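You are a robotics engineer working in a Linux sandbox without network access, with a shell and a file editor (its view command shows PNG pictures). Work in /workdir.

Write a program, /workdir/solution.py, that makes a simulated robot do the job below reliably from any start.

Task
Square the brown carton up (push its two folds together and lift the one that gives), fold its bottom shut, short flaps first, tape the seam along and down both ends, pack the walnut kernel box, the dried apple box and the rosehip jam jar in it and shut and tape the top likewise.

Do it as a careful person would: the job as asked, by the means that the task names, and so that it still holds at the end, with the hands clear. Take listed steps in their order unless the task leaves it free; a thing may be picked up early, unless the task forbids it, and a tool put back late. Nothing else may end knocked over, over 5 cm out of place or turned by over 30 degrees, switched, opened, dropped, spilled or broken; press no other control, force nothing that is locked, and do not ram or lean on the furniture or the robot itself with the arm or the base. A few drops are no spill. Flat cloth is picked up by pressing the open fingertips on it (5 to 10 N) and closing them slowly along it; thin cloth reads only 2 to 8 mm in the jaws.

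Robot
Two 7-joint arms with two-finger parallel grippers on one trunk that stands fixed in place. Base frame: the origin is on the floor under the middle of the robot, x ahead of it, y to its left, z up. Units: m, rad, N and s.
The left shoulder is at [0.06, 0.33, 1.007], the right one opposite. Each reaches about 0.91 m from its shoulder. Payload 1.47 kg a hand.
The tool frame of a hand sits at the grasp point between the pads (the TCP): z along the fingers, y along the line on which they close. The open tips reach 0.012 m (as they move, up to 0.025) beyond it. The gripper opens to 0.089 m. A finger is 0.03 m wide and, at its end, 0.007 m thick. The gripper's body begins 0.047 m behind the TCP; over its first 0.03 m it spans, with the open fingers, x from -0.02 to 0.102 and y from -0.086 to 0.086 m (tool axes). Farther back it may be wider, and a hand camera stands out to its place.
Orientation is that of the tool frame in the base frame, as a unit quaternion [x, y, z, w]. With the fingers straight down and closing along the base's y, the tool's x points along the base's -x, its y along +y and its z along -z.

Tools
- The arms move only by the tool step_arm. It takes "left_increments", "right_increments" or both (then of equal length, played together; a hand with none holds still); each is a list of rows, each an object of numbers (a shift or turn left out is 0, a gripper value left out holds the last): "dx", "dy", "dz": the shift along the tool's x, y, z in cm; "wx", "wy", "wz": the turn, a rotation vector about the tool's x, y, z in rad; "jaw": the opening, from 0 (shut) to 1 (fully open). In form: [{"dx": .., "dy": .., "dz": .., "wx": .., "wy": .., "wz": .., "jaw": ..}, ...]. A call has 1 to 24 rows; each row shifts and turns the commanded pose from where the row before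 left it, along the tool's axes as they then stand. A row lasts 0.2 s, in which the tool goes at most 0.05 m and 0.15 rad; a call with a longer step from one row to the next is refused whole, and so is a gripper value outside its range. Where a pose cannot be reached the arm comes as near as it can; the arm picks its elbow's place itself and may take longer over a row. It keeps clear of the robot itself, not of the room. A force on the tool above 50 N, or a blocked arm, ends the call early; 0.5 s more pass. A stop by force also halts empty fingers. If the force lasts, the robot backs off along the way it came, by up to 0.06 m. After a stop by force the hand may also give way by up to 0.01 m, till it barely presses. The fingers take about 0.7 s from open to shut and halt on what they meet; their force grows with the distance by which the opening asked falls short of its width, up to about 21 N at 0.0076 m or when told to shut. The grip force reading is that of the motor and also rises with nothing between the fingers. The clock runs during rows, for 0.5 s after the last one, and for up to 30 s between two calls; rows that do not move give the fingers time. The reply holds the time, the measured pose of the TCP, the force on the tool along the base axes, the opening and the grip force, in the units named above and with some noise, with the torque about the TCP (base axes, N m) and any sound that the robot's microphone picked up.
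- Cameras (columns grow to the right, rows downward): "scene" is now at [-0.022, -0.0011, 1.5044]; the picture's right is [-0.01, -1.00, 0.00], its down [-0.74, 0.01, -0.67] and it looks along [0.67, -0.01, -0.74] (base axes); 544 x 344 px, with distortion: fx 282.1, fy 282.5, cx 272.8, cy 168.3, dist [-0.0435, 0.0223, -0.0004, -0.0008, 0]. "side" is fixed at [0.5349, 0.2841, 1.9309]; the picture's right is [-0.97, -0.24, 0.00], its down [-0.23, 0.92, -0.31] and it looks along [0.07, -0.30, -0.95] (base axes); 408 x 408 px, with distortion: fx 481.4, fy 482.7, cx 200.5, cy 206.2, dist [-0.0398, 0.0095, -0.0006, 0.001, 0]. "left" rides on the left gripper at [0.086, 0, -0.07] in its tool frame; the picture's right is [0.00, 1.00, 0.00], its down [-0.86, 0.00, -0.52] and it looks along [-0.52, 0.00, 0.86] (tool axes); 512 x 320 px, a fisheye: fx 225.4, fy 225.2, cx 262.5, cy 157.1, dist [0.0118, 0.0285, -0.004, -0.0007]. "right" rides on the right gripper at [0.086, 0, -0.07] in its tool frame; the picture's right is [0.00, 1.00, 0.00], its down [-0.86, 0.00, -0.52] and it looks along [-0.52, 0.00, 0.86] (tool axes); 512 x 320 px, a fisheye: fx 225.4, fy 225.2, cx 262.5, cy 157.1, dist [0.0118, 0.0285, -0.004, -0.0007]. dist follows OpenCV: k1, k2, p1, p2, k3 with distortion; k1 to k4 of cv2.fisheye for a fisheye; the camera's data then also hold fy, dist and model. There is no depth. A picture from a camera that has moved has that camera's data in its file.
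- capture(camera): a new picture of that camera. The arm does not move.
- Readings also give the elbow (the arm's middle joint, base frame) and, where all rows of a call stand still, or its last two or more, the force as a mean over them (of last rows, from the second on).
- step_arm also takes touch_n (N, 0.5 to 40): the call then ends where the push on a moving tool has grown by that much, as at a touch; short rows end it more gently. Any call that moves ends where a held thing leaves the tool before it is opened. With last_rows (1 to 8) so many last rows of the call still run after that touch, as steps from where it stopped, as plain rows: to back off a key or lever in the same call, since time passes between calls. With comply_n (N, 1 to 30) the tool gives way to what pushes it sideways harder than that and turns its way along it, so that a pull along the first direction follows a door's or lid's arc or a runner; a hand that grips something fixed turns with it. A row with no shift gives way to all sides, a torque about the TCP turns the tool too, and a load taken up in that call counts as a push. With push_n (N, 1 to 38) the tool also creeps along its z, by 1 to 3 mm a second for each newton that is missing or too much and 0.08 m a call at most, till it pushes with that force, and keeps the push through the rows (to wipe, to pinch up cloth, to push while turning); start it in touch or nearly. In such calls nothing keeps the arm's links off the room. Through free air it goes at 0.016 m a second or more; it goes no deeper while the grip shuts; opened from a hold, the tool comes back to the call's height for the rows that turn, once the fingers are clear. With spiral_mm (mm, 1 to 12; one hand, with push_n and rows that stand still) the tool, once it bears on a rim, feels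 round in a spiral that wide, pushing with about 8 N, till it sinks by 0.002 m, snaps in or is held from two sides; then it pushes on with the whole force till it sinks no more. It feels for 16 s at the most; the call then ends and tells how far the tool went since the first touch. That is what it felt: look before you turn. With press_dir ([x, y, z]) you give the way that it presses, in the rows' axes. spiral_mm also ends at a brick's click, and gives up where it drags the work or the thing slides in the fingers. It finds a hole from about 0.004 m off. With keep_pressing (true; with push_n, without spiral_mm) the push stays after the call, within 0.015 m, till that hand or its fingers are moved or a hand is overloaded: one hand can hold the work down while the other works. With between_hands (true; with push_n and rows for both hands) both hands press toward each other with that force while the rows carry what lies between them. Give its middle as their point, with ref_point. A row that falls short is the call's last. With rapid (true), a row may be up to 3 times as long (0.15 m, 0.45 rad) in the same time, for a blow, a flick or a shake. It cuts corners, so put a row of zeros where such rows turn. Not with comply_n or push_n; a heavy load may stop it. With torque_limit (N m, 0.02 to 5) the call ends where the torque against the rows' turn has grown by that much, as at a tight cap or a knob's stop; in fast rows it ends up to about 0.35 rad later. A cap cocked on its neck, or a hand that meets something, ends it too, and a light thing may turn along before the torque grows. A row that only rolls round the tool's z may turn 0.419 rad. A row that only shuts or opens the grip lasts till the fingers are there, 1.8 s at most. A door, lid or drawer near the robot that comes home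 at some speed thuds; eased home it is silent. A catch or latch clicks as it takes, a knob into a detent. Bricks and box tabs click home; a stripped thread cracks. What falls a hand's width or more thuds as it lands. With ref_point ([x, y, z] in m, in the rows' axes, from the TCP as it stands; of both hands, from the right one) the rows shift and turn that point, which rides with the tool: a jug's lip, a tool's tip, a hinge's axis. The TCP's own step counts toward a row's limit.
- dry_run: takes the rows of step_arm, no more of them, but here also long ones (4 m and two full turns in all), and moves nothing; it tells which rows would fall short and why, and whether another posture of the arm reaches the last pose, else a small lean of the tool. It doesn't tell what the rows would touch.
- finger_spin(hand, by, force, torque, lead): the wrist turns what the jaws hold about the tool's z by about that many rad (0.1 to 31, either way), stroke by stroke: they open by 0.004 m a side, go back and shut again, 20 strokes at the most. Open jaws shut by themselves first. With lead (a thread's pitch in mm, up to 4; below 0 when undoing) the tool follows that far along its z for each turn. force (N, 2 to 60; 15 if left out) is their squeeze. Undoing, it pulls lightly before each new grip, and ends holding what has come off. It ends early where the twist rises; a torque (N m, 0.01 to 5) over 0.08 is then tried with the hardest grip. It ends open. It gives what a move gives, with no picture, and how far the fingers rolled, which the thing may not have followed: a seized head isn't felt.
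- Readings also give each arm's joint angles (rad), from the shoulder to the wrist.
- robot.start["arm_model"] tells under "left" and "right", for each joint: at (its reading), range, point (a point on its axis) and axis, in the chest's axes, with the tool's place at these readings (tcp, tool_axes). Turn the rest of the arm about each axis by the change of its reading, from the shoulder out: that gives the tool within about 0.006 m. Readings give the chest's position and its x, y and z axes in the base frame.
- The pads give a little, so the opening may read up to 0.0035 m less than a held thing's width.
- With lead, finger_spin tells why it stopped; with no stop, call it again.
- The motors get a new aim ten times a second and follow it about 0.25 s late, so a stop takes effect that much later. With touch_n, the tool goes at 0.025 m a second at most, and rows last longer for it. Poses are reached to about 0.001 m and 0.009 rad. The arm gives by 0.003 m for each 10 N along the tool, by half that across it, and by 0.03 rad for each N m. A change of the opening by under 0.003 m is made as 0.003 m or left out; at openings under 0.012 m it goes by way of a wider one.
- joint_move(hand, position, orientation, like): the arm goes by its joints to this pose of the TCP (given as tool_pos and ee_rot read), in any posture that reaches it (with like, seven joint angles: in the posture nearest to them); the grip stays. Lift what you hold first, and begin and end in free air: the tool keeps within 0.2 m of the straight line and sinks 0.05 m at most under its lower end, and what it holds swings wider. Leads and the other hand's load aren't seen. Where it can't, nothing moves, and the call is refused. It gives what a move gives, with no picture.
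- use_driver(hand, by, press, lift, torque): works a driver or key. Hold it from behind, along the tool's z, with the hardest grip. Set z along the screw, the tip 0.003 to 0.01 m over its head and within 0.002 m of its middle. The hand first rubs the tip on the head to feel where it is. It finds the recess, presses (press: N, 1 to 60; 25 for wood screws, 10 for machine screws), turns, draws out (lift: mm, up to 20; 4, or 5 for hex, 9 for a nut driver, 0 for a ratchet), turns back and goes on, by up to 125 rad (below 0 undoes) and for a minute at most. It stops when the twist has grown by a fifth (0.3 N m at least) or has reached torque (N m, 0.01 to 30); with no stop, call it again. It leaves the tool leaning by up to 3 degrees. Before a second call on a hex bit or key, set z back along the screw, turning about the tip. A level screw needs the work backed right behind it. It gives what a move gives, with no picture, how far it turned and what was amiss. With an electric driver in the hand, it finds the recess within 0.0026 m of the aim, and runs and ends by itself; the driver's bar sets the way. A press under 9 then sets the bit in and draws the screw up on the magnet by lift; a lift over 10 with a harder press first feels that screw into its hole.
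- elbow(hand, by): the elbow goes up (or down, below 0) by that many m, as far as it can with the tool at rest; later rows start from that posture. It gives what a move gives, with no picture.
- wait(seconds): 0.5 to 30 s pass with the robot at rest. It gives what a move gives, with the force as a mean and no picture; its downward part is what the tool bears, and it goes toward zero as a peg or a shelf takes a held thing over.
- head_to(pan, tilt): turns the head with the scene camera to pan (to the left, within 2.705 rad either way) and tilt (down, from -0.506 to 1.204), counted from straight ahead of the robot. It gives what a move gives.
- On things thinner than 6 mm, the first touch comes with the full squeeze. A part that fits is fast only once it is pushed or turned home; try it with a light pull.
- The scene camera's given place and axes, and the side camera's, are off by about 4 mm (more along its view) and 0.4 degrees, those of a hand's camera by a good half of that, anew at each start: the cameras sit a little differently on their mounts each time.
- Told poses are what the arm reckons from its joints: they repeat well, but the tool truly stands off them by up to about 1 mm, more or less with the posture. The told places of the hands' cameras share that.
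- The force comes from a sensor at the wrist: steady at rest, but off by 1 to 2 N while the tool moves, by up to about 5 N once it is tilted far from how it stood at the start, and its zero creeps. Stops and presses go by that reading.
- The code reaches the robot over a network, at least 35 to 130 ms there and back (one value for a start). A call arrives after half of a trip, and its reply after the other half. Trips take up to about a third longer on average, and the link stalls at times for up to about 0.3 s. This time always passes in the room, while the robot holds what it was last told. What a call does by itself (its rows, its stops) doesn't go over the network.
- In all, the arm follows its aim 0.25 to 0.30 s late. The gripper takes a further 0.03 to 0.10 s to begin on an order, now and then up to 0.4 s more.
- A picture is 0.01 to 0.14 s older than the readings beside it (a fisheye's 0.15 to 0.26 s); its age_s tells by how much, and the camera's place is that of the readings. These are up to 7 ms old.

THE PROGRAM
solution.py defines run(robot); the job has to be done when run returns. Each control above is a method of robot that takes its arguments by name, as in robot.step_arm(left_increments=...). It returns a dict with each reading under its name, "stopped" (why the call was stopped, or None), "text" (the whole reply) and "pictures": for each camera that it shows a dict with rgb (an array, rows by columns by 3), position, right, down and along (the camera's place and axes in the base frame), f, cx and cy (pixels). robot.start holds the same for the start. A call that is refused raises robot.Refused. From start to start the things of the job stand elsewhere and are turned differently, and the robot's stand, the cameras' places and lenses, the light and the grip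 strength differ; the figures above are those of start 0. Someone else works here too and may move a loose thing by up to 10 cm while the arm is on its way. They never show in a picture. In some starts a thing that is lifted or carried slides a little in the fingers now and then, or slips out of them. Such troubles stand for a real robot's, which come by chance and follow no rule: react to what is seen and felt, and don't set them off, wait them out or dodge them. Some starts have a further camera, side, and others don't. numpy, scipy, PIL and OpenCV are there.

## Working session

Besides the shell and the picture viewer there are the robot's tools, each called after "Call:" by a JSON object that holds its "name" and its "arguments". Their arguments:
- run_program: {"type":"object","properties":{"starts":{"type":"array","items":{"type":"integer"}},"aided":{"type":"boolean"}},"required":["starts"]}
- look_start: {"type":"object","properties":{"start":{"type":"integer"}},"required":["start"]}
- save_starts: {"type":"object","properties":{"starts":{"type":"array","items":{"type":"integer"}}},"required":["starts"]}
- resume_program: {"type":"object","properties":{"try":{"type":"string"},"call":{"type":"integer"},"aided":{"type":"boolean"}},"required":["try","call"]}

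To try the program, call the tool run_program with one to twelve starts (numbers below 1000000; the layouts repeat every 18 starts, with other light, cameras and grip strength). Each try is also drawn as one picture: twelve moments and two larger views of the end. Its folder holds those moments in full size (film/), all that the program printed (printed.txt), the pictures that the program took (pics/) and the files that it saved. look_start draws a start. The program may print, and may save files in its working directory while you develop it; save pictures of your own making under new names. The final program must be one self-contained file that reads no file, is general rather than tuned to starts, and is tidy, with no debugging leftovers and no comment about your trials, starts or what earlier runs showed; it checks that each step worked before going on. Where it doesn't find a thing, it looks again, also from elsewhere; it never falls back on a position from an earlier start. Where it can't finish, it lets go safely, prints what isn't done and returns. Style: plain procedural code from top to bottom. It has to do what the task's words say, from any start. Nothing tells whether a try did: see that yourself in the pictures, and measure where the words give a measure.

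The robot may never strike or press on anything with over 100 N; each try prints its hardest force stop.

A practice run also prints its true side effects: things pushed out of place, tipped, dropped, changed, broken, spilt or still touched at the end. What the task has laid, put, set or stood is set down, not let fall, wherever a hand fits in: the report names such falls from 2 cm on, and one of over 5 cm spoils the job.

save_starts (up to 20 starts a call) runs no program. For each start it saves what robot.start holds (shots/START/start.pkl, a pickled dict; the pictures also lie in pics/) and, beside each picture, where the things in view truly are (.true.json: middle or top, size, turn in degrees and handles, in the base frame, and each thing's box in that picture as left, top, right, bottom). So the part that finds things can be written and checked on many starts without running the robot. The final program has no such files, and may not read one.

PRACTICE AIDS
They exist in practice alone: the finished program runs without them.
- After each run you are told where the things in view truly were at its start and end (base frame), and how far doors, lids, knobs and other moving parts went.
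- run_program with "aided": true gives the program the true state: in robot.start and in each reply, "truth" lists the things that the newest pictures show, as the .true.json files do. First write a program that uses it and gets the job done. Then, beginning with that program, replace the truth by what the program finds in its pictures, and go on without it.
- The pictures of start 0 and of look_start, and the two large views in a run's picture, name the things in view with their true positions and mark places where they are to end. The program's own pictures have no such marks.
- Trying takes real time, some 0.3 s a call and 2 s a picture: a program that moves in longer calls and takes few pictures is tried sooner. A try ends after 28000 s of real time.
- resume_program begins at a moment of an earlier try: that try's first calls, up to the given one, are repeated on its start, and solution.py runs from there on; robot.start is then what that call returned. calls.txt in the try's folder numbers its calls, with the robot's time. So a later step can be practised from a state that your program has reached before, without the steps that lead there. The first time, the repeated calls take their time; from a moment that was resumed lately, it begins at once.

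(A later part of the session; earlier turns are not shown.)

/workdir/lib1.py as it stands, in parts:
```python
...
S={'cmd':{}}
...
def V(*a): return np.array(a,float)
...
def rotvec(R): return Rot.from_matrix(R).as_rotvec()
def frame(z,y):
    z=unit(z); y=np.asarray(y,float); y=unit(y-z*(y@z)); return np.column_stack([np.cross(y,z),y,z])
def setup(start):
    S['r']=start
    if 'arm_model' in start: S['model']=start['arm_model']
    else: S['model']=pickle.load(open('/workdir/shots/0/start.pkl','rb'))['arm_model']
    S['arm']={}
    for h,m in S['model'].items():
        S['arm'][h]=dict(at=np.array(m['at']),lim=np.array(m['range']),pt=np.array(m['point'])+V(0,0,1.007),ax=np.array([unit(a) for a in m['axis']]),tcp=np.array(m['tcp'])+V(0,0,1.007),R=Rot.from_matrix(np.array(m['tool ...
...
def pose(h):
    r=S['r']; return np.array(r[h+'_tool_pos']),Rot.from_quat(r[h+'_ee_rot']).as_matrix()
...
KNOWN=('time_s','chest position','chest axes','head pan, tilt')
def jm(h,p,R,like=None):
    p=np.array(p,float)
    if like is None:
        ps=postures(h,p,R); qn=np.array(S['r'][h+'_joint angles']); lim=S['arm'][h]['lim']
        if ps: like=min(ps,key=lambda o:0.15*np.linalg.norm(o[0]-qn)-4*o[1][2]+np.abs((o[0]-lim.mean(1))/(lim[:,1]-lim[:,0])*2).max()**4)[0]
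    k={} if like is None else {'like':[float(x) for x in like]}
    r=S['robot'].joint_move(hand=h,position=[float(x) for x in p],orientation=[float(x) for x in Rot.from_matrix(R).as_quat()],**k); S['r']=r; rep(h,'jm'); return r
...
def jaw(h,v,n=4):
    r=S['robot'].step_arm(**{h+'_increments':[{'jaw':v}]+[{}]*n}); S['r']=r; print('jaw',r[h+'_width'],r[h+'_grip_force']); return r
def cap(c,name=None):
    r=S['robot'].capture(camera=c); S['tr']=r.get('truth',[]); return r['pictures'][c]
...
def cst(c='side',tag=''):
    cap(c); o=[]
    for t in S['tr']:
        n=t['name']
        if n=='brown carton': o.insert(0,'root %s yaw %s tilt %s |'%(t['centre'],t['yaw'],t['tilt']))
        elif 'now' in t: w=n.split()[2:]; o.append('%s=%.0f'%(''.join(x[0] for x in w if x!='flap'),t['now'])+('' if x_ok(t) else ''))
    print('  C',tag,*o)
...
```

```bash
cd /workdir
cat > lib2.py <<'E'
X,Y,Z=np.eye(3)
CMD={}
def sync(h=None):
    for k in ([h] if h else ['left','right']): CMD[k]=pose(k)
def slerp(a,b,s):
    return a[0]+(b[0]-a[0])*s, a[1]@Rot.from_rotvec(rotvec(a[1].T@b[1])*s).as_matrix()
def go(left=None,right=None,v=0.04,w=0.13,jl=None,jr=None,rest=0,quiet=False,**k):
    "left/right: list of (p,R) way points"
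    paths={h:(p if isinstance(p,list) else [p]) for h,p in (('left',left),('right',right)) if p is not None}
    n=max(len(p) for p in paths.values()); last={h:CMD[h] for h in paths}; seq={h:[] for h in paths}
    for i in range(n):
        nxt={}
        for h,p in paths.items():
            t=p[min(i,len(p)-1)]; nxt[h]=(np.array(t[0],float),last[h][1] if t[1] is None else t[1])
        m=max(1,int(np.ceil(max(max(np.linalg.norm(nxt[h][0]-last[h][0])/v,np.linalg.norm(rotvec(last[h][1].T@nxt[h][1]))/w) for h in paths))))
        for h in paths: seq[h]+=[slerp(last[h],nxt[h],(j+1)/m) for j in range(m)]
        last=nxt
    for h in paths: seq[h]+=[last[h]]*rest
    N=len(next(iter(seq.values())))
    for i in range(0,N,24):
        a={}; before=dict(CMD)
        for h in paths:
            rs=[]; c=CMD[h]
            for t in seq[h][i:i+24]:
                d=c[1].T@(t[0]-c[0])*100; rv=rotvec(c[1].T@t[1])
                o=dict(zip(['dx','dy','dz','wx','wy','wz'],[round(float(x),6) for x in list(d)+list(rv)])); c=t
                j=jl if h=='left' else jr
                if j is not None:o['jaw']=j
                rs.append(o)
            a[h+'_increments']=rs; CMD[h]=c
        r=S['r']=S['robot'].step_arm(**a,**k)
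        if r['stopped'] or 'push_n' in k:
            for h in paths: sync(h)
            if r['stopped']: break
    if not quiet: show(list(paths))
    return r
def show(hs=('left','right'),tag='',q=False):
    r=S['r']
    print(tag,'t%.0f'%r['time_s'],*['%s %s d%s F%s'%(h[0],np.round(pose(h)[0],3).tolist(),np.round((pose(h)[0]-CMD[h][0])*1000).astype(int).tolist(),r[h+'_wrist_force'])+(' q%s'%np.round(r[h+'_joint angles'],1).tolist() if q else '') for h in hs],*[l[:100] for l in r['text'].split('\n') if l.split(':')[0] not in KNOWN and not l.startswith(('left_','right_')) and 'allow a turn' not in l])
def JM(h,t,like=None):
    jm(h,t[0],t[1],like); CMD[h]=(np.array(t[0],float),t[1])
def at(p,R,c): return (np.array(p,float)-R@np.array(c,float),R)
def off(h,d): return (CMD[h][0]+np.array(d,float),CMD[h][1])
def begin(robot):
    S['robot']=robot; setup(robot.start); sync()
def tr(name):
    for t in S['tr']:
        if t['name']==name: return t
E
cat lib1.py lib2.py > solution.py; cat >> solution.py <<'E'
def run(robot):
    begin(robot)
    a=np.radians(12); RL=frame([0,-np.sin(a),-np.cos(a)],[0,-1,0]); c=V(0,0.006,0.025)
    jaw('left',0)
    JM('left',at([0.666,-0.076,0.80],RL,c))
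    a=np.radians(-5); RR=frame([0,np.sin(a),-np.cos(a)],[0,1,0])
    go(at([0.666,-0.076,0.752],RL,c),at([0.666,-0.428,0.80],RR,c),jr=0)
    go(at([0.666,-0.076,0.735],RL,c),v=0.003,touch_n=2)
    go(right=at([0.666,-0.428,0.746],RR,c),v=0.02)
    go(right=at([0.666,-0.39,0.746],RR,c),v=0.005,touch_n=4); cst()
    p0=CMD['right'][0]; l0=CMD['left'][0]; t0=np.radians(2)
    for t,pre in [(3,0.012),(5,0.024),(8,0.032),(14,0.030),(22,0.018),(32,0.010),(42,0.007),(52,0.005)]:
        t=np.radians(t); d=0.14*V(0,np.cos(t0)-np.cos(t),np.sin(t)-np.sin(t0))
        go((l0-Y*pre/2,None),(p0+d+Y*pre/2,None),v=0.008,rest=1); cst(tag='%.0f'%np.degrees(t))
    # tilt left away
    a=np.radians(30); RL2=frame([0,-np.sin(a),-np.cos(a)],[0,-1,0]); tip=CMD['left'][0]+RL@c
    go(at(tip+Z*0.004,RL2,c))
    for t,pre in [(62,0.004),(72,0.004),(78,0.004)]:
        t=np.radians(t); d=0.14*V(0,np.cos(t0)-np.cos(t),np.sin(t)-np.sin(t0))
        go(None,(p0+d+Y*pre/2,None),v=0.008,rest=1); cst(tag='%.0f'%np.degrees(t))
    go(None,[(p0+0.14*V(0,np.cos(t0)-np.cos(t),np.sin(t)-np.sin(t0)),None) for t in np.radians([65,50,35,25])],v=0.015); cst()
    go(off('left',[0,0.03,0.06]))
    cap('scene')
E
```

```text
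(no output)
```

Call:
{"name": "run_program", "arguments": {"starts": [0], "aided": true}}

```text
start 0: the program ran to its end; ended at 37 s after 34 calls; force stops 0; side effects: none; picture: runs/010_start0/film.png
truly, at the start (base frame, m): brown carton middle [0.674, -0.18, 0.742], turned -90.0 degrees; walnut kernel box middle [0.626, 0.177, 0.769], turned -15.0 degrees; brown carton inside top [0.632, -0.18, 0.813], turned -90.0 degrees; dried apple box middle [0.601, 0.085, 0.767], turned -10.0 degrees; rosehip jam jar middle [0.65, 0.266, 0.781], turned -5.0 degrees; brown carton left bottom flap middle [0.595, -0.15, 0.748], turned to 0.0 degrees (shut 90.0, open 0.0); brown carton front bottom flap middle [0.591, -0.18, 0.742], turned to 0.0 degrees (shut 90.0, open 0.0); brown carton back bottom flap middle [0.591, -0.32, 0.751], turned to 0.0 degrees (shut 90.0, open 0.0); brown carton left wall middle [0.674, -0.15, 0.748], turned to 2.0 degrees (shut 90.0, open 0.0); brown carton back wall middle [0.674, -0.32, 0.751], turned to 178.0 degrees (shut 90.0, open 0.0)
truly, at the end (base frame, m): brown carton middle [0.675, -0.173, 0.742], turned -90.0 degrees; walnut kernel box middle [0.626, 0.177, 0.769], turned -15.0 degrees; brown carton inside top [0.633, -0.172, 0.813], turned -90.0 degrees; dried apple box middle [0.601, 0.085, 0.767], turned -10.0 degrees; rosehip jam jar middle [0.65, 0.266, 0.781], turned -5.0 degrees; brown carton back wall middle [0.675, -0.3, 0.804], turned to 155.3 degrees (shut 90.0, open 0.0); brown carton right bottom flap middle [0.595, -0.337, 0.771], turned to -0.0 degrees (shut 90.0, open 0.0); brown carton left wall middle [0.675, -0.135, 0.775], turned to 24.7 degrees (shut 90.0, open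 0.0); brown carton back bottom flap middle [0.591, -0.3, 0.804], turned to 0.0 degrees (shut 90.0, open 0.0); brown carton left bottom flap middle [0.596, -0.135, 0.775], turned to 0.0 degrees (shut 90.0, open 0.0); blue tape gun middle [0.719, -0.51, 0.769], turned 0.0 degrees; brown carton back top flap middle [0.759, -0.3, 0.804], turned to 0.0 degrees (shut 90.0, open 0.0); brown carton left top flap middle [0.755, -0.135, 0.775], turned to 0.0 degrees (shut 90.0, open 0.0); brown carton front bottom flap middle [0.592, -0.172, 0.742], turned to 0.0 degrees (shut 90.0, open 0.0); brown carton front top flap middle [0.759, -0.173, 0.742], turned to 0.0 degrees (shut 90.0, open 0.0); produce board middle [0.625, 0.174, 0.744], turned -15.0 degrees
truly, parts that move: brown carton left bottom flap turns from 90 (shut) to 0 (open) degrees: 0 at the start, 0 to 0 on the way, 0 at the end; brown carton front bottom flap turns from 90 (shut) to 0 (open) degrees: 0 at the start, 0 to 0 on the way, 0 at the end; brown carton back bottom flap turns from 90 (shut) to 0 (open) degrees: 0 at the start, 0 to 0 on the way, 0 at the end; brown carton left wall turns from 90 (shut) to 0 (open) degrees: 2 at the start, 2 to 80.5 on the way, 24.7 at the end; brown carton back wall turns from 90 (shut) to 0 (open) degrees: 178 at the start, 99.6 to 178 on the way, 155.3 at the end; brown carton left top flap turns from 90 (shut) to 0 (open) degrees: 0 at the start, 0 to 0 on the way, 0 at the end; brown carton front top flap turns from 90 (shut) to 0 (open) degrees: 0 at the start, 0 to 0 on the way, 0 at the end; brown carton back top flap turns from 90 (shut) to 0 (open) degrees: 0 at the start, 0 to 0 on the way, 0 at the end
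 0 | lw=2 bw=178 lb=0 lt=0 bb=0 fb=0 bt=0 ft=0
 t16 l [0.668, -0.065, 0.765] d[1, 6, 0] F[-0.1, 7.1, 1.3] r [0.666, -0.417, 0.773] d[0, -6, -1] F[0.1, -7.0, -0.2]
  C 3 root [0.677, -0.175, 0.742] yaw -90.0 tilt 0 | lw=2 bw=178 lb=0 lt=0 bb=0 fb=0 bt=0 ft=0
 t17 l [0.67, -0.066, 0.765] d[3, 11, 1] F[-0.7, 13.7, 3.1] r [0.666, -0.417, 0.778] d[0, -12, -1] F[0.0, -13.6, -0.2]
  C 5 root [0.678, -0.176, 0.743] yaw -91.0 tilt 1 | lw=2 bw=178 lb=0 lt=0 bb=0 fb=0 bt=0 ft=0
 t18 l [0.672, -0.066, 0.766] d[5, 14, 1] F[-2.4, 18.4, 5.0] r [0.666, -0.416, 0.786] d[0, -16, -1] F[0.1, -17.8, 0.9]
  C 8 root [0.679, -0.176, 0.742] yaw -91.0 tilt 0 | lw=8 bw=172 lb=0 lt=0 bb=0 fb=0 bt=0 ft=0
 t20 l [0.672, -0.066, 0.766] d[5, 13, 1] F[-1.1, 17.6, 4.3] r [0.666, -0.414, 0.8] d[0, -15, -1] F[-0.1, -17.4, 2.4]
  C 14 root [0.679, -0.176, 0.742] yaw -91.0 tilt 0 | lw=14 lb=0 bw=166 lt=0 bb=0 fb=0 bt=0 ft=0
 t21 l [0.67, -0.065, 0.766] d[3, 9, 1] F[1.9, 9.7, 2.3] r [0.666, -0.407, 0.819] d[0, -9, 0] F[0.2, -10.0, 2.1]
  C 22 root [0.678, -0.176, 0.742] yaw -91.0 tilt 0 | lw=22 lb=0 bw=158 lt=0 bb=0 fb=0 bt=0 ft=0
 t23 l [0.669, -0.063, 0.765] d[2, 6, 0] F[-0.4, 6.8, 1.0] r [0.666, -0.396, 0.841] d[1, -5, -1] F[0.3, -6.5, 1.7]
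  C 32 root [0.677, -0.175, 0.742] yaw -90.0 tilt 0 | lw=32 lb=0 bw=148 lt=0 bb=0 fb=0 bt=0 ft=0
 t24 l [0.669, -0.062, 0.765] d[2, 6, 0] F[-0.1, 6.7, 1.7] r [0.666, -0.382, 0.861] d[0, -4, 0] F[-0.1, -5.5, 1.7]
  C 42 root [0.677, -0.175, 0.742] yaw -91.0 tilt 0 | lw=42 lb=0 bw=138 lt=0 bb=0 fb=0 bt=0 ft=0
 t26 l [0.669, -0.062, 0.766] d[2, 6, 1] F[-0.2, 6.5, 2.4] r [0.666, -0.364, 0.878] d[0, -3, 0] F[-0.1, -4.5, 1.8]
  C 52 root [0.677, -0.176, 0.742] yaw -91.0 tilt 0 | lw=52 lb=0 bw=128 lt=0 bb=0 fb=0 bt=0 ft=0
 t27 l [0.666, -0.058, 0.763] d[-1, 3, -1] F[0.9, 4.6, -1.7]
 t29 r [0.666, -0.343, 0.892] d[1, -2, 1] F[-0.7, -3.7, 3.3]
  C 62 root [0.676, -0.177, 0.743] yaw -90.0 tilt 1 | lw=64 lb=0 bw=116 lt=0 bb=0 fb=0 bt=0 ft=0
 t31 r [0.666, -0.32, 0.902] d[0, -1, 1] F[0.8, -3.5, 3.6]
  C 72 root [0.675, -0.178, 0.742] yaw -90.0 tilt 0 | lw=74 lb=0 bw=106 lt=0 bb=0 bt=0 fb=0 ft=0
 t32 r [0.666, -0.306, 0.906] d[0, -1, 2] F[0.1, -3.1, 3.7]
  C 78 root [0.676, -0.179, 0.742] yaw -90.0 tilt 0 | lw=80 lb=0 lt=0 bw=100 rb=-0 bb=0 bt=0 fb=0 ft=0
 t35 r [0.666, -0.406, 0.826] d[0, -1, 0] F[-0.1, -2.7, 1.4]
  C  root [0.676, -0.175, 0.742] yaw -90.0 tilt 0 | lw=25 lb=0 bw=155 lt=0 bb=0 fb=0 bt=0 ft=0
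 t36 l [0.666, -0.03, 0.825] d[-1, 1, 0] F[0.1, 0.3, -0.2]
```

```bash
cd /workdir; tail -8 runs/010_start0/calls.txt
cat lib1.py lib2.py > solution.py; cat >> solution.py <<'E'
def run(robot):
    begin(robot)
    p=CMD['right'][0]+Y*0.002; a=np.radians(80)
    arc=lambda ts:[(p+0.14*V(0,np.cos(a)-np.cos(t),np.sin(t)-np.sin(a)),None) for t in np.radians(ts)]
    CMD['left']=(CMD['left'][0]-Y*0.003,CMD['left'][1])
    for i in range(3):
        S['r']=robot.wait(seconds=[2,10,30][i]); show()
    for t in (70,60,50,40,30,20):
        go(None,[(x-Y*0.003*(t<45),None) for x,_ in arc([t])],v=0.015,rest=3); cst(tag=t)
    for t in (30,40,50,60,70,80,70,60,50,40,30,20):
        go(None,arc([t]),v=0.015,rest=3); cst(tag=t)
E
```

```text
27 30.6 s step_arm
28 30.8 s capture
29 32.0 s step_arm
30 32.2 s capture
31 35.1 s step_arm
32 35.2 s capture
33 36.4 s step_arm
34 36.6 s capture
```

Call:
{"name": "resume_program", "arguments": {"try": "010_start0", "call": 30, "aided": true}}

```text
start 0: the program ran to its end; ended at 108 s after 39 calls; force stops 0; side effects: parcel left is still touched; parcel back is still touched; picture: runs/011_start0/film.png
truly, at the start (base frame, m): brown carton middle [0.674, -0.18, 0.742], turned -90.0 degrees; walnut kernel box middle [0.626, 0.177, 0.769], turned -15.0 degrees; brown carton inside top [0.632, -0.18, 0.813], turned -90.0 degrees; dried apple box middle [0.601, 0.085, 0.767], turned -10.0 degrees; rosehip jam jar middle [0.65, 0.266, 0.781], turned -5.0 degrees; brown carton left bottom flap middle [0.595, -0.15, 0.748], turned to 0.0 degrees (shut 90.0, open 0.0); brown carton front bottom flap middle [0.591, -0.18, 0.742], turned to 0.0 degrees (shut 90.0, open 0.0); brown carton back bottom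 flap middle [0.591, -0.32, 0.751], turned to 0.0 degrees (shut 90.0, open 0.0); brown carton left wall middle [0.674, -0.15, 0.748], turned to 2.0 degrees (shut 90.0, open 0.0); brown carton back wall middle [0.674, -0.32, 0.751], turned to 178.0 degrees (shut 90.0, open 0.0)
truly, at the end (base frame, m): brown carton middle [0.676, -0.176, 0.742], turned -90.0 degrees; walnut kernel box middle [0.626, 0.177, 0.769], turned -15.0 degrees; brown carton inside top [0.634, -0.176, 0.813], turned -90.0 degrees; dried apple box middle [0.601, 0.085, 0.767], turned -10.0 degrees; rosehip jam jar middle [0.65, 0.266, 0.781], turned -5.0 degrees; brown carton left wall middle [0.676, -0.141, 0.769], turned to 19.9 degrees (shut 90.0, open 0.0); brown carton back wall middle [0.676, -0.307, 0.793], turned to 160.1 degrees (shut 90.0, open 0.0); brown carton left bottom flap middle [0.596, -0.141, 0.769], turned to 0.0 degrees (shut 90.0, open 0.0); brown carton right bottom flap middle [0.596, -0.342, 0.766], turned to -0.0 degrees (shut 90.0, open 0.0); brown carton left top flap middle [0.756, -0.141, 0.769], turned to 0.0 degrees (shut 90.0, open 0.0); brown carton back bottom flap middle [0.592, -0.307, 0.793], turned to 0.0 degrees (shut 90.0, open 0.0); blue tape gun middle [0.719, -0.51, 0.769], turned 0.0 degrees; brown carton front bottom flap middle [0.592, -0.176, 0.742], turned to 0.0 degrees (shut 90.0, open 0.0); brown carton back top flap middle [0.759, -0.307, 0.793], turned to 0.0 degrees (shut 90.0, open 0.0); brown carton front top flap middle [0.76, -0.176, 0.742], turned to 0.0 degrees (shut 90.0, open 0.0); produce board middle [0.625, 0.174, 0.744], turned -15.0 degrees
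truly, parts that move: brown carton left bottom flap turns from 90 (shut) to 0 (open) degrees: 0 at the start, 0 to 0 on the way, 0 at the end; brown carton front bottom flap turns from 90 (shut) to 0 (open) degrees: 0 at the start, 0 to 0 on the way, 0 at the end; brown carton back bottom flap turns from 90 (shut) to 0 (open) degrees: 0 at the start, 0 to 0 on the way, 0 at the end; brown carton left wall turns from 90 (shut) to 0 (open) degrees: 2 at the start, 2 to 82.4 on the way, 19.9 at the end; brown carton back wall turns from 90 (shut) to 0 (open) degrees: 178 at the start, 97.6 to 178 on the way, 160.1 at the end; brown carton left top flap turns from 90 (shut) to 0 (open) degrees: 0 at the start, 0 to 0 on the way, 0 at the end; brown carton front top flap turns from 90 (shut) to 0 (open) degrees: 0 at the start, 0 to 0 on the way, 0 at the end; brown carton back top flap turns from 90 (shut) to 0 (open) degrees: 0 at the start, 0 to 0 on the way, 0 at the end
5] d[0, 0, 0] F[0.9, -2.6, 2.8]
  C 50 root [0.675, -0.177, 0.742] yaw -90.0 tilt 0 | lw=50 lb=0 bw=130 lt=0 bb=0 fb=0 bt=0 ft=0
 t83 r [0.665, -0.389, 0.856] d[-1, 1, -2] F[0.0, -0.4, 0.3]
  C 40 root [0.675, -0.177, 0.742] yaw -90.0 tilt 0 | lw=39 lb=0 bw=141 lt=0 bb=0 fb=0 bt=0 ft=0
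 t85 r [0.665, -0.403, 0.836] d[-1, 1, -2] F[-0.3, -0.7, 0.2]
  C 30 root [0.675, -0.177, 0.742] yaw -90.0 tilt 0 | lw=30 lb=0 bw=150 lt=0 bb=0 fb=0 bt=0 ft=0
 t87 r [0.666, -0.413, 0.814] d[-1, 1, -2] F[0.0, -0.2, 0.2]
  C 20 root [0.675, -0.177, 0.742] yaw -90.0 tilt 0 | lw=20 bw=160 lb=0 lt=0 bb=0 fb=0 bt=0 ft=0
 t88 r [0.666, -0.4, 0.836] d[0, 0, -1] F[0.1, -2.7, 1.1]
  C 30 root [0.676, -0.176, 0.742] yaw -90.0 tilt 0 | lw=31 lb=0 bw=149 lt=0 bb=0 fb=0 bt=0 ft=0
 t90 r [0.666, -0.386, 0.857] d[0, 1, -1] F[-0.6, -2.7, 1.7]
  C 40 root [0.676, -0.176, 0.742] yaw -90.0 tilt 0 | lw=41 lb=0 bw=139 lt=0 bb=0 fb=0 bt=0 ft=0
 t92 r [0.666, -0.369, 0.874] d[0, 0, -1] F[0.0, -2.6, 2.3]
  C 50 root [0.676, -0.176, 0.742] yaw -90.0 tilt 0 | lw=51 lb=0 bw=129 lt=0 bb=0 fb=0 bt=0 ft=0
 t94 r [0.666, -0.349, 0.888] d[0, 0, -1] F[-0.4, -3.2, 3.0]
  C 60 root [0.676, -0.176, 0.742] yaw -90.0 tilt 0 | lw=61 lb=0 bw=119 lt=0 bb=0 fb=0 bt=0 ft=0
 t96 r [0.666, -0.327, 0.899] d[0, 1, 0] F[-0.5, -2.7, 3.3]
  C 70 root [0.676, -0.177, 0.742] yaw -90.0 tilt 0 | lw=71 lb=0 bw=109 lt=0 bb=0 fb=0 bt=0 ft=0
 t97 r [0.666, -0.302, 0.906] d[0, 2, 1] F[-0.9, -2.8, 4.0]
  C 80 root [0.676, -0.179, 0.742] yaw -90.0 tilt 0 | lw=82 lb=0 lt=0 bw=98 rb=-0 rt=-0 bb=0 bt=0 fb=0 ft=0
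 t99 r [0.666, -0.326, 0.9] d[0, 1, 1] F[-0.4, -2.4, 4.1]
  C 70 root [0.676, -0.179, 0.742] yaw -90.0 tilt 0 | lw=72 lb=0 bw=108 lt=0 bb=0 fb=0 bt=0 ft=0
 t101 r [0.666, -0.349, 0.889] d[0, 1, 0] F[0.9, -3.0, 4.0]
  C 60 root [0.676, -0.178, 0.742] yaw -90.0 tilt 0 | lw=62 lb=0 bw=118 lt=0 bb=0 fb=0 bt=0 ft=0
 t103 r [0.666, -0.369, 0.875] d[0, 0, 0] F[0.3, -3.1, 2.7]
  C 50 root [0.676, -0.177, 0.742] yaw -90.0 tilt 0 | lw=51 lb=0 bw=129 lt=0 bb=0 fb=0 bt=0 ft=0
 t104 r [0.666, -0.386, 0.857] d[0, 0, -1] F[0.6, -2.9, 2.1]
  C 40 root [0.676, -0.177, 0.742] yaw -90.0 tilt 0 | lw=41 lb=0 bw=139 lt=0 bb=0 fb=0 bt=0 ft=0
 t106 r [0.666, -0.4, 0.836] d[0, 0, -1] F[-0.2, -2.8, 1.5]
  C 30 root [0.676, -0.176, 0.742] yaw -90.0 tilt 0 | lw=30 lb=0 bw=150 lt=0 bb=0 fb=0 bt=0 ft=0
 t108 r [0.666, -0.411, 0.814] d[-1, 0, -2] F[0.5, -2.3, 1.4]
  C 20 root [0.676, -0.176, 0.742] yaw -90.0 tilt 0 | lw=20 bw=160 lb=0 lt=0 bb=0 fb=0 bt=0 ft=0
```

```bash
cd /workdir; head -9 runs/011_start0/printed.txt; cat lib1.py lib2.py > solution.py; cat >> solution.py <<'E'
def run(robot):
    begin(robot)
    a=np.radians(62); hd=V(np.cos(-0.4),np.sin(-0.4),0)
    z=hd*np.sin(a)-Z*np.cos(a); RL=frame(z,np.cross(z,Z)); print(RL)
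    c=V(-0.015,0,0.025)
    JM('left',at([0.52,-0.18,0.80],RL,c))
    go(at([0.54,-0.2,0.755],RL,c),jl=0.15)
    go(at([0.575,-0.215,0.752],RL,c),v=0.02)
    go(at([0.575,-0.215,0.73],RL,c),v=0.003,touch_n=3); cst()
    go(off('left',[0,0,-0.008]),v=0.003,rest=3); cap('left')
    B=V(0.666,tr('brown carton')['centre'][1]-0.1,0.744)
    RR=CMD['right'][1]; c=V(0,0.006,0.025)
    def P(t,r=0.14,o=0.0): t=np.radians(t); return B+r*V(0,-np.cos(t),np.sin(t))+o*V(0,-np.sin(t),-np.cos(t))
    go(None,[at(P(t)-Z*0.004,RR,c) for t in (30,40,50,60,70,80,88)],v=0.015,rest=3); cst()
    a=np.radians(25); R2=frame([0,np.sin(a),-np.cos(a)],[0,1,0])
    go(None,at(P(88,0.12,0.003),R2,c),v=0.01,rest=3); cst()
    last=88
    for top in (100,120,140,155):
        for t in range(last,top+1,10):
            go(None,at(P(t,0.12,0.003),R2,c),v=0.015,rest=4,quiet=True); show(); cst(tag=t)
        for t in range(top-20,59,-20):
            go(None,[at(P(t+10,0.12,0.003),R2,c),at(P(t,0.12,0.003),R2,c)],v=0.015,rest=4,quiet=True); show(); cst(tag=t)
        last=top
        go(None,[at(P(t,0.12,0.003),R2,c) for t in range(70,top,10)],v=0.02,quiet=True)
E
```

```text
 t35 l [0.666, -0.058, 0.764] d[0, 3, 0] F[0.5, 4.5, -1.6] r [0.666, -0.306, 0.906] d[0, 0, 0] F[0.3, -2.7, 3.9]
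 t46 l [0.666, -0.058, 0.764] d[0, 2, 0] F[0.5, 4.0, -1.6] r [0.666, -0.306, 0.906] d[0, 0, 0] F[0.2, -2.5, 4.0]
 t76 l [0.666, -0.059, 0.764] d[0, 2, 0] F[0.4, 3.4, -1.3] r [0.666, -0.306, 0.906] d[0, 0, 0] F[0.0, -2.6, 4.2]
 t78 r [0.666, -0.327, 0.9] d[0, 1, 1] F[0.2, -2.0, 4.5]
  C 70 root [0.675, -0.179, 0.742] yaw -90.0 tilt 0 | lw=71 lb=0 bw=109 lt=0 bb=0 bt=0 fb=0 ft=0
 t80 r [0.666, -0.35, 0.888] d[0, 0, 0] F[0.1, -3.0, 3.6]
  C 60 root [0.675, -0.177, 0.742] yaw -90.0 tilt 0 | lw=60 lb=0 bw=120 lt=0 bb=0 bt=0 fb=0 ft=0
 t81 r [0.666, -0.37, 0.875] d[0, 0, 0] F[0.9, -2.6, 2.8]
  C 50 root [0.675, -0.177, 0.742] yaw -90.0 tilt 0 | lw=50 lb=0 bw=130 lt=0 bb=0 fb=0 bt=0 ft=0
```

Call:
{"name": "resume_program", "arguments": {"try": "010_start0", "call": 34, "aided": true}}

```text
start 0: the program ran to its end; ended at 115 s after 61 calls; force stops 0; side effects: parcel left bottom is still touched; picture: runs/012_start0/film.png
truly, at the start (base frame, m): brown carton middle [0.674, -0.18, 0.742], turned -90.0 degrees; walnut kernel box middle [0.626, 0.177, 0.769], turned -15.0 degrees; brown carton inside top [0.632, -0.18, 0.813], turned -90.0 degrees; dried apple box middle [0.601, 0.085, 0.767], turned -10.0 degrees; rosehip jam jar middle [0.65, 0.266, 0.781], turned -5.0 degrees; brown carton left bottom flap middle [0.595, -0.15, 0.748], turned to 0.0 degrees (shut 90.0, open 0.0); brown carton front bottom flap middle [0.591, -0.18, 0.742], turned to 0.0 degrees (shut 90.0, open 0.0); brown carton back bottom flap middle [0.591, -0.32, 0.751], turned to 0.0 degrees (shut 90.0, open 0.0); brown carton left wall middle [0.674, -0.15, 0.748], turned to 2.0 degrees (shut 90.0, open 0.0); brown carton back wall middle [0.674, -0.32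, 0.751], turned to 178.0 degrees (shut 90.0, open 0.0)
truly, at the end (base frame, m): brown carton middle [0.703, -0.202, 0.742], turned -88.0 degrees; walnut kernel box middle [0.626, 0.177, 0.769], turned -15.0 degrees; brown carton inside top [0.661, -0.204, 0.813], turned -88.0 degrees; dried apple box middle [0.601, 0.085, 0.767], turned -10.0 degrees; rosehip jam jar middle [0.65, 0.266, 0.781], turned -5.0 degrees; brown carton front bottom flap middle [0.62, -0.205, 0.742], turned to 0.0 degrees (shut 90.0, open 0.0); brown carton left bottom flap middle [0.622, -0.175, 0.754], turned to 0.6 degrees (shut 90.0, open 0.0); brown carton left wall middle [0.702, -0.172, 0.754], turned to 7.0 degrees (shut 90.0, open 0.0); brown carton left top flap middle [0.782, -0.169, 0.754], turned to 0.0 degrees (shut 90.0, open 0.0); brown carton back wall middle [0.709, -0.341, 0.763], turned to 173.0 degrees (shut 90.0, open 0.0); brown carton back bottom flap middle [0.625, -0.344, 0.763], turned to 0.0 degrees (shut 90.0, open 0.0); brown carton front top flap middle [0.787, -0.199, 0.742], turned to 0.0 degrees (shut 90.0, open 0.0); brown carton right bottom flap middle [0.63, -0.375, 0.75], turned to -0.0 degrees (shut 90.0, open 0.0); brown carton back top flap middle [0.792, -0.338, 0.763], turned to 0.0 degrees (shut 90.0, open 0.0); blue tape gun middle [0.719, -0.51, 0.769], turned 0.0 degrees; carton leaflet middle [1.01, -0.18, 0.873], turned -90.0 degrees
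truly, parts that move: brown carton left bottom flap turns from 90 (shut) to 0 (open) degrees: 0 at the start, 0 to 0.8 on the way, 0.6 at the end; brown carton front bottom flap turns from 90 (shut) to 0 (open) degrees: 0 at the start, 0 to 0 on the way, 0 at the end; brown carton back bottom flap turns from 90 (shut) to 0 (open) degrees: 0 at the start, 0 to 0 on the way, 0 at the end; brown carton left wall turns from 90 (shut) to 0 (open) degrees: 2 at the start, 2 to 80.5 on the way, 7 at the end; brown carton back wall turns from 90 (shut) to 0 (open) degrees: 178 at the start, 99.6 to 178 on the way, 173 at the end; brown carton right wall turns from 90 (shut) to 0 (open) degrees: 80.4 at the start, 6.8 to 80.4 on the way, 7 at the end; brown carton left top flap turns from 90 (shut) to 0 (open) degrees: 0 at the start, 0 to 0 on the way, 0 at the end; brown carton right bottom flap turns from 90 (shut) to 0 (open) degrees: -0 at the start, -0 to -0 on the way, -0 at the end
lw=7 bw=173 bb=0 rb=-0 rw=7 lt=0 ft=0 bt=0
 t84 l [0.561, -0.21, 0.765] d[0, -1, 8] F[-5.5, 4.3, 10.2] r [0.665, -0.228, 0.844] d[-1, 0, 1] F[-0.3, -0.9, -0.6]
  C 140 root [0.703, -0.202, 0.742] yaw -88.0 tilt 0 | fb=0 lb=1 lw=7 bw=173 bb=0 lt=0 ft=0 rw=7 rb=-0 bt=0
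 t86 l [0.561, -0.21, 0.765] d[0, -1, 8] F[-5.4, 4.4, 9.9] r [0.665, -0.26, 0.87] d[-1, 1, 0] F[-0.2, -0.9, -0.8]
  C 120 root [0.703, -0.202, 0.742] yaw -88.0 tilt 0 | fb=0 lb=1 bw=173 bb=0 lw=7 rb=-0 rw=7 bt=0 ft=0 lt=0
 t89 l [0.561, -0.21, 0.765] d[0, -1, 8] F[-5.3, 4.4, 10.0] r [0.665, -0.3, 0.884] d[-1, 0, 1] F[-0.3, -0.7, -1.0]
  C 100 root [0.703, -0.202, 0.742] yaw -88.0 tilt 0 | fb=0 lb=1 bw=173 bb=0 lw=7 rb=-0 rw=7 bt=0 ft=0 lt=0
 t91 l [0.561, -0.21, 0.765] d[0, -1, 8] F[-5.4, 4.3, 9.9] r [0.665, -0.341, 0.882] d[-1, 0, 0] F[-0.5, -0.9, -0.8]
  C 80 root [0.703, -0.202, 0.742] yaw -88.0 tilt 0 | fb=0 lb=1 bb=0 bw=173 rb=-0 rw=7 lw=7 bt=0 lt=0 ft=0
 t94 l [0.561, -0.21, 0.765] d[0, -1, 8] F[-5.4, 4.3, 10.0] r [0.665, -0.38, 0.867] d[-1, 0, 0] F[-0.5, -1.0, -0.8]
  C 60 root [0.703, -0.202, 0.742] yaw -88.0 tilt 0 | fb=0 lb=1 bb=0 bw=173 rb=-0 rw=7 lw=7 bt=0 lt=0 ft=0
 t99 l [0.561, -0.21, 0.765] d[0, -1, 8] F[-5.2, 4.2, 10.0] r [0.665, -0.228, 0.844] d[-1, 0, 0] F[-0.6, -1.1, -0.6]
  C 140 root [0.703, -0.202, 0.742] yaw -88.0 tilt 0 | fb=0 lb=1 lw=7 bw=173 bb=0 lt=0 ft=0 rw=7 rb=-0 bt=0
 t101 l [0.561, -0.21, 0.765] d[0, -1, 8] F[-5.2, 4.2, 9.9] r [0.665, -0.215, 0.828] d[-1, 1, 1] F[-0.3, -1.1, -0.6]
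  C 150 root [0.703, -0.202, 0.742] yaw -88.0 tilt 0 | fb=0 lb=1 lw=7 lt=0 bw=173 bb=0 ft=0 rb=-0 rw=7 bt=0
 t103 l [0.561, -0.21, 0.765] d[0, -1, 8] F[-5.1, 4.3, 9.9] r [0.665, -0.235, 0.852] d[-1, 0, 1] F[-0.6, -0.9, -1.0]
  C 135 root [0.703, -0.202, 0.742] yaw -88.0 tilt 0 | fb=0 lb=1 lw=7 bw=173 bb=0 lt=0 ft=0 rw=7 rb=-0 bt=0
 t106 l [0.561, -0.21, 0.765] d[0, 0, 8] F[-3.8, 2.7, 9.1] r [0.666, -0.27, 0.875] d[0, 0, 1] F[-0.4, -0.8, -0.8]
  C 115 root [0.703, -0.202, 0.742] yaw -88.0 tilt 0 | fb=0 lb=1 bw=173 bb=0 lw=7 rb=-0 rw=7 bt=0 ft=0 lt=0
 t108 l [0.561, -0.21, 0.765] d[0, 0, 8] F[-3.9, 2.7, 9.1] r [0.665, -0.31, 0.885] d[-1, 0, 1] F[-0.4, -0.9, -1.0]
  C 95 root [0.703, -0.202, 0.742] yaw -88.0 tilt 0 | fb=0 lb=1 bb=0 bw=173 lw=7 rb=-0 rw=7 bt=0 ft=0 lt=0
 t110 l [0.561, -0.21, 0.765] d[0, 0, 8] F[-3.9, 2.7, 9.0] r [0.665, -0.351, 0.88] d[-1, 1, 1] F[-0.5, -0.8, -0.7]
  C 75 root [0.703, -0.202, 0.742] yaw -88.0 tilt 0 | fb=0 lb=1 bb=0 bw=173 rb=-0 rw=7 lw=7 bt=0 lt=0 ft=0
```

```bash
cd /workdir; d=$(ls -d runs/* | tail -1); head -42 $d/printed.txt | cut -c1-150
```

```text
[[ 0.4324 -0.3894  0.8132]
 [-0.1828 -0.9211 -0.3438]
 [ 0.8829 -0.     -0.4695]]
jm left t 39.4 p [ 0.5064 -0.1743  0.825 ] F [-0.1, 0.9, -0.6] T [-0.09, -0.11, -0.1] w 0.0 q [1.09, 0.88, 0.06, 1.8, 0.99, -0.8, -0.46] el [0.18, 0.1
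 t40 l [0.526, -0.194, 0.781] d[-1, 0, 1] F[-0.3, 0.5, 0.1]
 t42 l [0.561, -0.21, 0.777] d[0, -1, 0] F[-0.1, 0.9, -0.1]
 t44 l [0.561, -0.209, 0.765] d[0, 0, 0] F[-0.4, 0.7, 0.3] stopped in row 7 (left hand): the force on the tool changed by as much as was asked; the co
  C  root [0.703, -0.202, 0.742] yaw -88.0 tilt 0 | fb=-0 lb=1 rb=-0 rw=7 bb=0 bw=173 lw=7 bt=0 lt=0 ft=0
 t46 l [0.56, -0.21, 0.765] d[0, 0, 8] F[-6.1, 5.3, 10.3]
 t50 r [0.665, -0.311, 0.906] d[-1, 0, 1] F[0.0, 0.0, -0.1]
  C  root [0.703, -0.202, 0.742] yaw -88.0 tilt 0 | fb=-0 lb=1 lw=7 bb=0 bw=173 rb=-0 rw=7 bt=0 lt=0 ft=0
 t52 r [0.665, -0.325, 0.884] d[-1, 0, 1] F[-0.3, -0.9, -0.6]
  C  root [0.703, -0.202, 0.742] yaw -88.0 tilt 0 | fb=-0 lb=1 bb=0 bw=173 rb=-0 lw=7 rw=7 bt=0 lt=0 ft=0
 t54 l [0.561, -0.21, 0.765] d[0, 0, 8] F[-5.7, 4.9, 10.2] r [0.665, -0.325, 0.884] d[-1, 0, 1] F[-0.4, -0.7, -0.7]
  C 88 root [0.703, -0.202, 0.742] yaw -88.0 tilt 0 | fb=-0 lb=1 bb=0 bw=173 rb=-0 lw=7 rw=7 bt=0 lt=0 ft=0
 t56 l [0.561, -0.21, 0.765] d[0, 0, 8] F[-5.7, 4.8, 10.2] r [0.666, -0.304, 0.884] d[0, 0, 0] F[-0.4, -1.0, -0.8]
  C 98 root [0.703, -0.202, 0.742] yaw -88.0 tilt 0 | fb=-0 lb=1 bw=173 bb=0 lw=7 rb=-0 rw=7 bt=0 ft=0 lt=0
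 t58 l [0.561, -0.21, 0.765] d[0, 0, 8] F[-5.5, 4.7, 10.1] r [0.666, -0.342, 0.882] d[0, 0, 0] F[-0.2, -0.8, -0.8]
  C 80 root [0.703, -0.202, 0.742] yaw -88.0 tilt 0 | fb=-0 lb=1 bb=0 bw=173 rb=-0 rw=7 lw=7 bt=0 lt=0 ft=0
 t61 l [0.561, -0.21, 0.765] d[0, 0, 8] F[-5.6, 4.6, 10.4] r [0.665, -0.38, 0.867] d[-1, 1, 1] F[-0.4, -0.9, -0.7]
  C 60 root [0.703, -0.202, 0.742] yaw -88.0 tilt 0 | fb=-0 lb=1 bb=0 bw=173 rb=-0 rw=7 lw=7 bt=0 lt=0 ft=0
 t64 l [0.561, -0.21, 0.765] d[0, 0, 8] F[-5.6, 4.6, 10.2] r [0.665, -0.3, 0.883] d[-1, 0, 0] F[-0.1, -0.9, -0.6]
  C 100 root [0.703, -0.202, 0.742] yaw -88.0 tilt 0 | fb=-0 lb=1 bw=173 bb=0 lw=7 rb=-0 rw=7 bt=0 ft=0 lt=0
 t66 l [0.561, -0.21, 0.765] d[0, 0, 8] F[-5.6, 4.6, 10.2] r [0.666, -0.28, 0.879] d[0, 0, 1] F[-0.1, -0.9, -0.7]
  C 110 root [0.703, -0.202, 0.742] yaw -88.0 tilt 0 | fb=-0 lb=1 bw=173 bb=0 lw=7 rb=-0 rw=7 bt=0 ft=0 lt=0
 t68 l [0.561, -0.21, 0.765] d[0, 0, 8] F[-5.5, 4.3, 10.2] r [0.666, -0.26, 0.87] d[0, 0, 1] F[-0.2, -0.7, -0.8]
  C 120 root [0.703, -0.202, 0.742] yaw -88.0 tilt 0 | fb=-0 lb=1 bw=173 bb=0 lw=7 rb=-0 rw=7 bt=0 ft=0 lt=0
 t71 l [0.561, -0.21, 0.765] d[0, -1, 8] F[-5.6, 4.6, 10.2] r [0.665, -0.3, 0.883] d[-1, 1, 0] F[-0.7, -0.8, -0.8]
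  C 100 root [0.703, -0.202, 0.742] yaw -88.0 tilt 0 | fb=-0 lb=1 bw=173 bb=0 lw=7 rb=-0 rw=7 bt=0 ft=0 lt=0
 t73 l [0.561, -0.21, 0.765] d[0, -1, 8] F[-5.5, 4.5, 10.2] r [0.666, -0.342, 0.882] d[0, 0, 1] F[-0.3, -0.7, -0.8]
  C 80 root [0.703, -0.202, 0.742] yaw -88.0 tilt 0 | fb=-0 lb=1 bb=0 bw=173 rb=-0 rw=7 lw=7 bt=0 lt=0 ft=0
 t76 l [0.561, -0.21, 0.765] d[0, -1, 8] F[-5.4, 4.5, 10.3] r [0.665, -0.38, 0.867] d[-1, 1, 0] F[-0.3, -0.7, -0.8]
  C 60 root [0.703, -0.202, 0.742] yaw -88.0 tilt 0 | fb=-0 lb=1 bb=0 bw=173 rb=-0 rw=7 lw=7 bt=0 lt=0 ft=0
 t80 l [0.561, -0.21, 0.765] d[0, -1, 8] F[-5.6, 4.3, 10.0] r [0.666, -0.26, 0.87] d[0, 1, 0] F[-0.2, -1.0, -0.7]
  C 120 root [0.703, -0.202, 0.742] yaw -88.0 tilt 0 | fb=-0 lb=1 bw=173 bb=0 lw=7 rb=-0 rw=7 bt=0 ft=0 lt=0
 t82 l [0.561, -0.21, 0.765] d[0, -1, 8] F[-5.4, 4.4, 10.0] r [0.665, -0.243, 0.859] d[-1, 0, 1] F[-0.3, -0.8, -0.8]
  C 130 root [0.703, -0.202, 0.742] yaw -88.0 tilt 0 | fb=-0 lb=1 lw=7 bw=173 bb=0 rb=-0 rw=7 lt=0 ft=0 bt=0
 t84 l [0.561, -0.21, 0.765] d[0, -1, 8] F[-5.5, 4.3, 10.2] r [0.665, -0.228, 0.844] d[-1, 0, 1] F[-0.3, -0.9, -0.6]
  C 140 root [0.703, -0.202, 0.742] yaw -88.0 tilt 0 | fb=0 lb=1 lw=7 bw=173 bb=0 lt=0 ft=0 rw=7 rb=-0 bt=0
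 t86 l [0.561, -0.21, 0.765] d[0, -1, 8] F[-5.4, 4.4, 9.9] r [0.665, -0.26, 0.87] d[-1, 1, 0] F[-0.2, -0.9, -0.8]
  C 120 root [0.703, -0.202, 0.742] yaw -88.0 tilt 0 | fb=0 lb=1 bw=173 bb=0 lw=7 rb=-0 rw=7 bt=0 ft=0 lt=0
 t89 l [0.561, -0.21, 0.765] d[0, -1, 8] F[-5.3, 4.4, 10.0] r [0.665, -0.3, 0.884] d[-1, 0, 1] F[-0.3, -0.7, -1.0]
```

```bash
cd /workdir; cat lib1.py lib2.py > solution.py; cat >> solution.py <<'E'
def ang(tag=''):
    cap('side'); t=[x for x in S['tr'] if x['name'] in('brown carton left wall','brown carton right wall')]
    t=t[0]['now'] if t else 180-tr('brown carton back wall')['now']
    r=S['r']; print(tag,'th',t,'root',(tr('brown carton') or {}).get('centre'),'Fl',r['left_wrist_force'],'Fr',r['right_wrist_force']); return t
def run(robot):
    begin(robot)
    CMD['right']=(CMD['right'][0]+Y*0.002,CMD['right'][1])
    go(off('left',[0,0.04,0.03]),v=0.01,quiet=True); ang()
    D=frame(-Z,[0,-1,0]); c=V(0,0,0.025)
    go([at([0.655,0.0,0.92],D,c),at([0.655,-0.05,0.92],D,c)],quiet=True)
    R=frame([0.25,-0.2,-1],[0.6,-1,0])
    go(at([0.672,-0.18,0.91],R,c),rest=3); t=ang()
    go(off('left',[0,0,-0.05]),v=0.003,touch_n=3,quiet=True)
    go(off('left',[0,0,-0.006]),v=0.003,rest=3,quiet=True); t=ang()
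    go(None,off('right',[0,-0.08,0.03]),v=0.01,rest=3,quiet=True); t0=np.radians(ang())
    p0=CMD['left'][0]
    arc=lambda ts:[(p0+0.14*V(0,np.cos(t0)-np.cos(t),np.sin(t)-np.sin(t0)),None) for t in np.radians(ts)]
    last=int(np.degrees(t0))
    for t in (90,100,110,100,90,80,90,110,125,110,100,90,110,125,140,125,110,100,90):
        go(arc(np.linspace(last,t,4)[1:]),v=0.01,rest=4,quiet=True); last=t; ang(t)
    go(off('left',[0,0,0.04]),v=0.004,rest=3,quiet=True); ang('free')
    robot.wait(seconds=10); ang('free')
E
```

```text
(no output)
```

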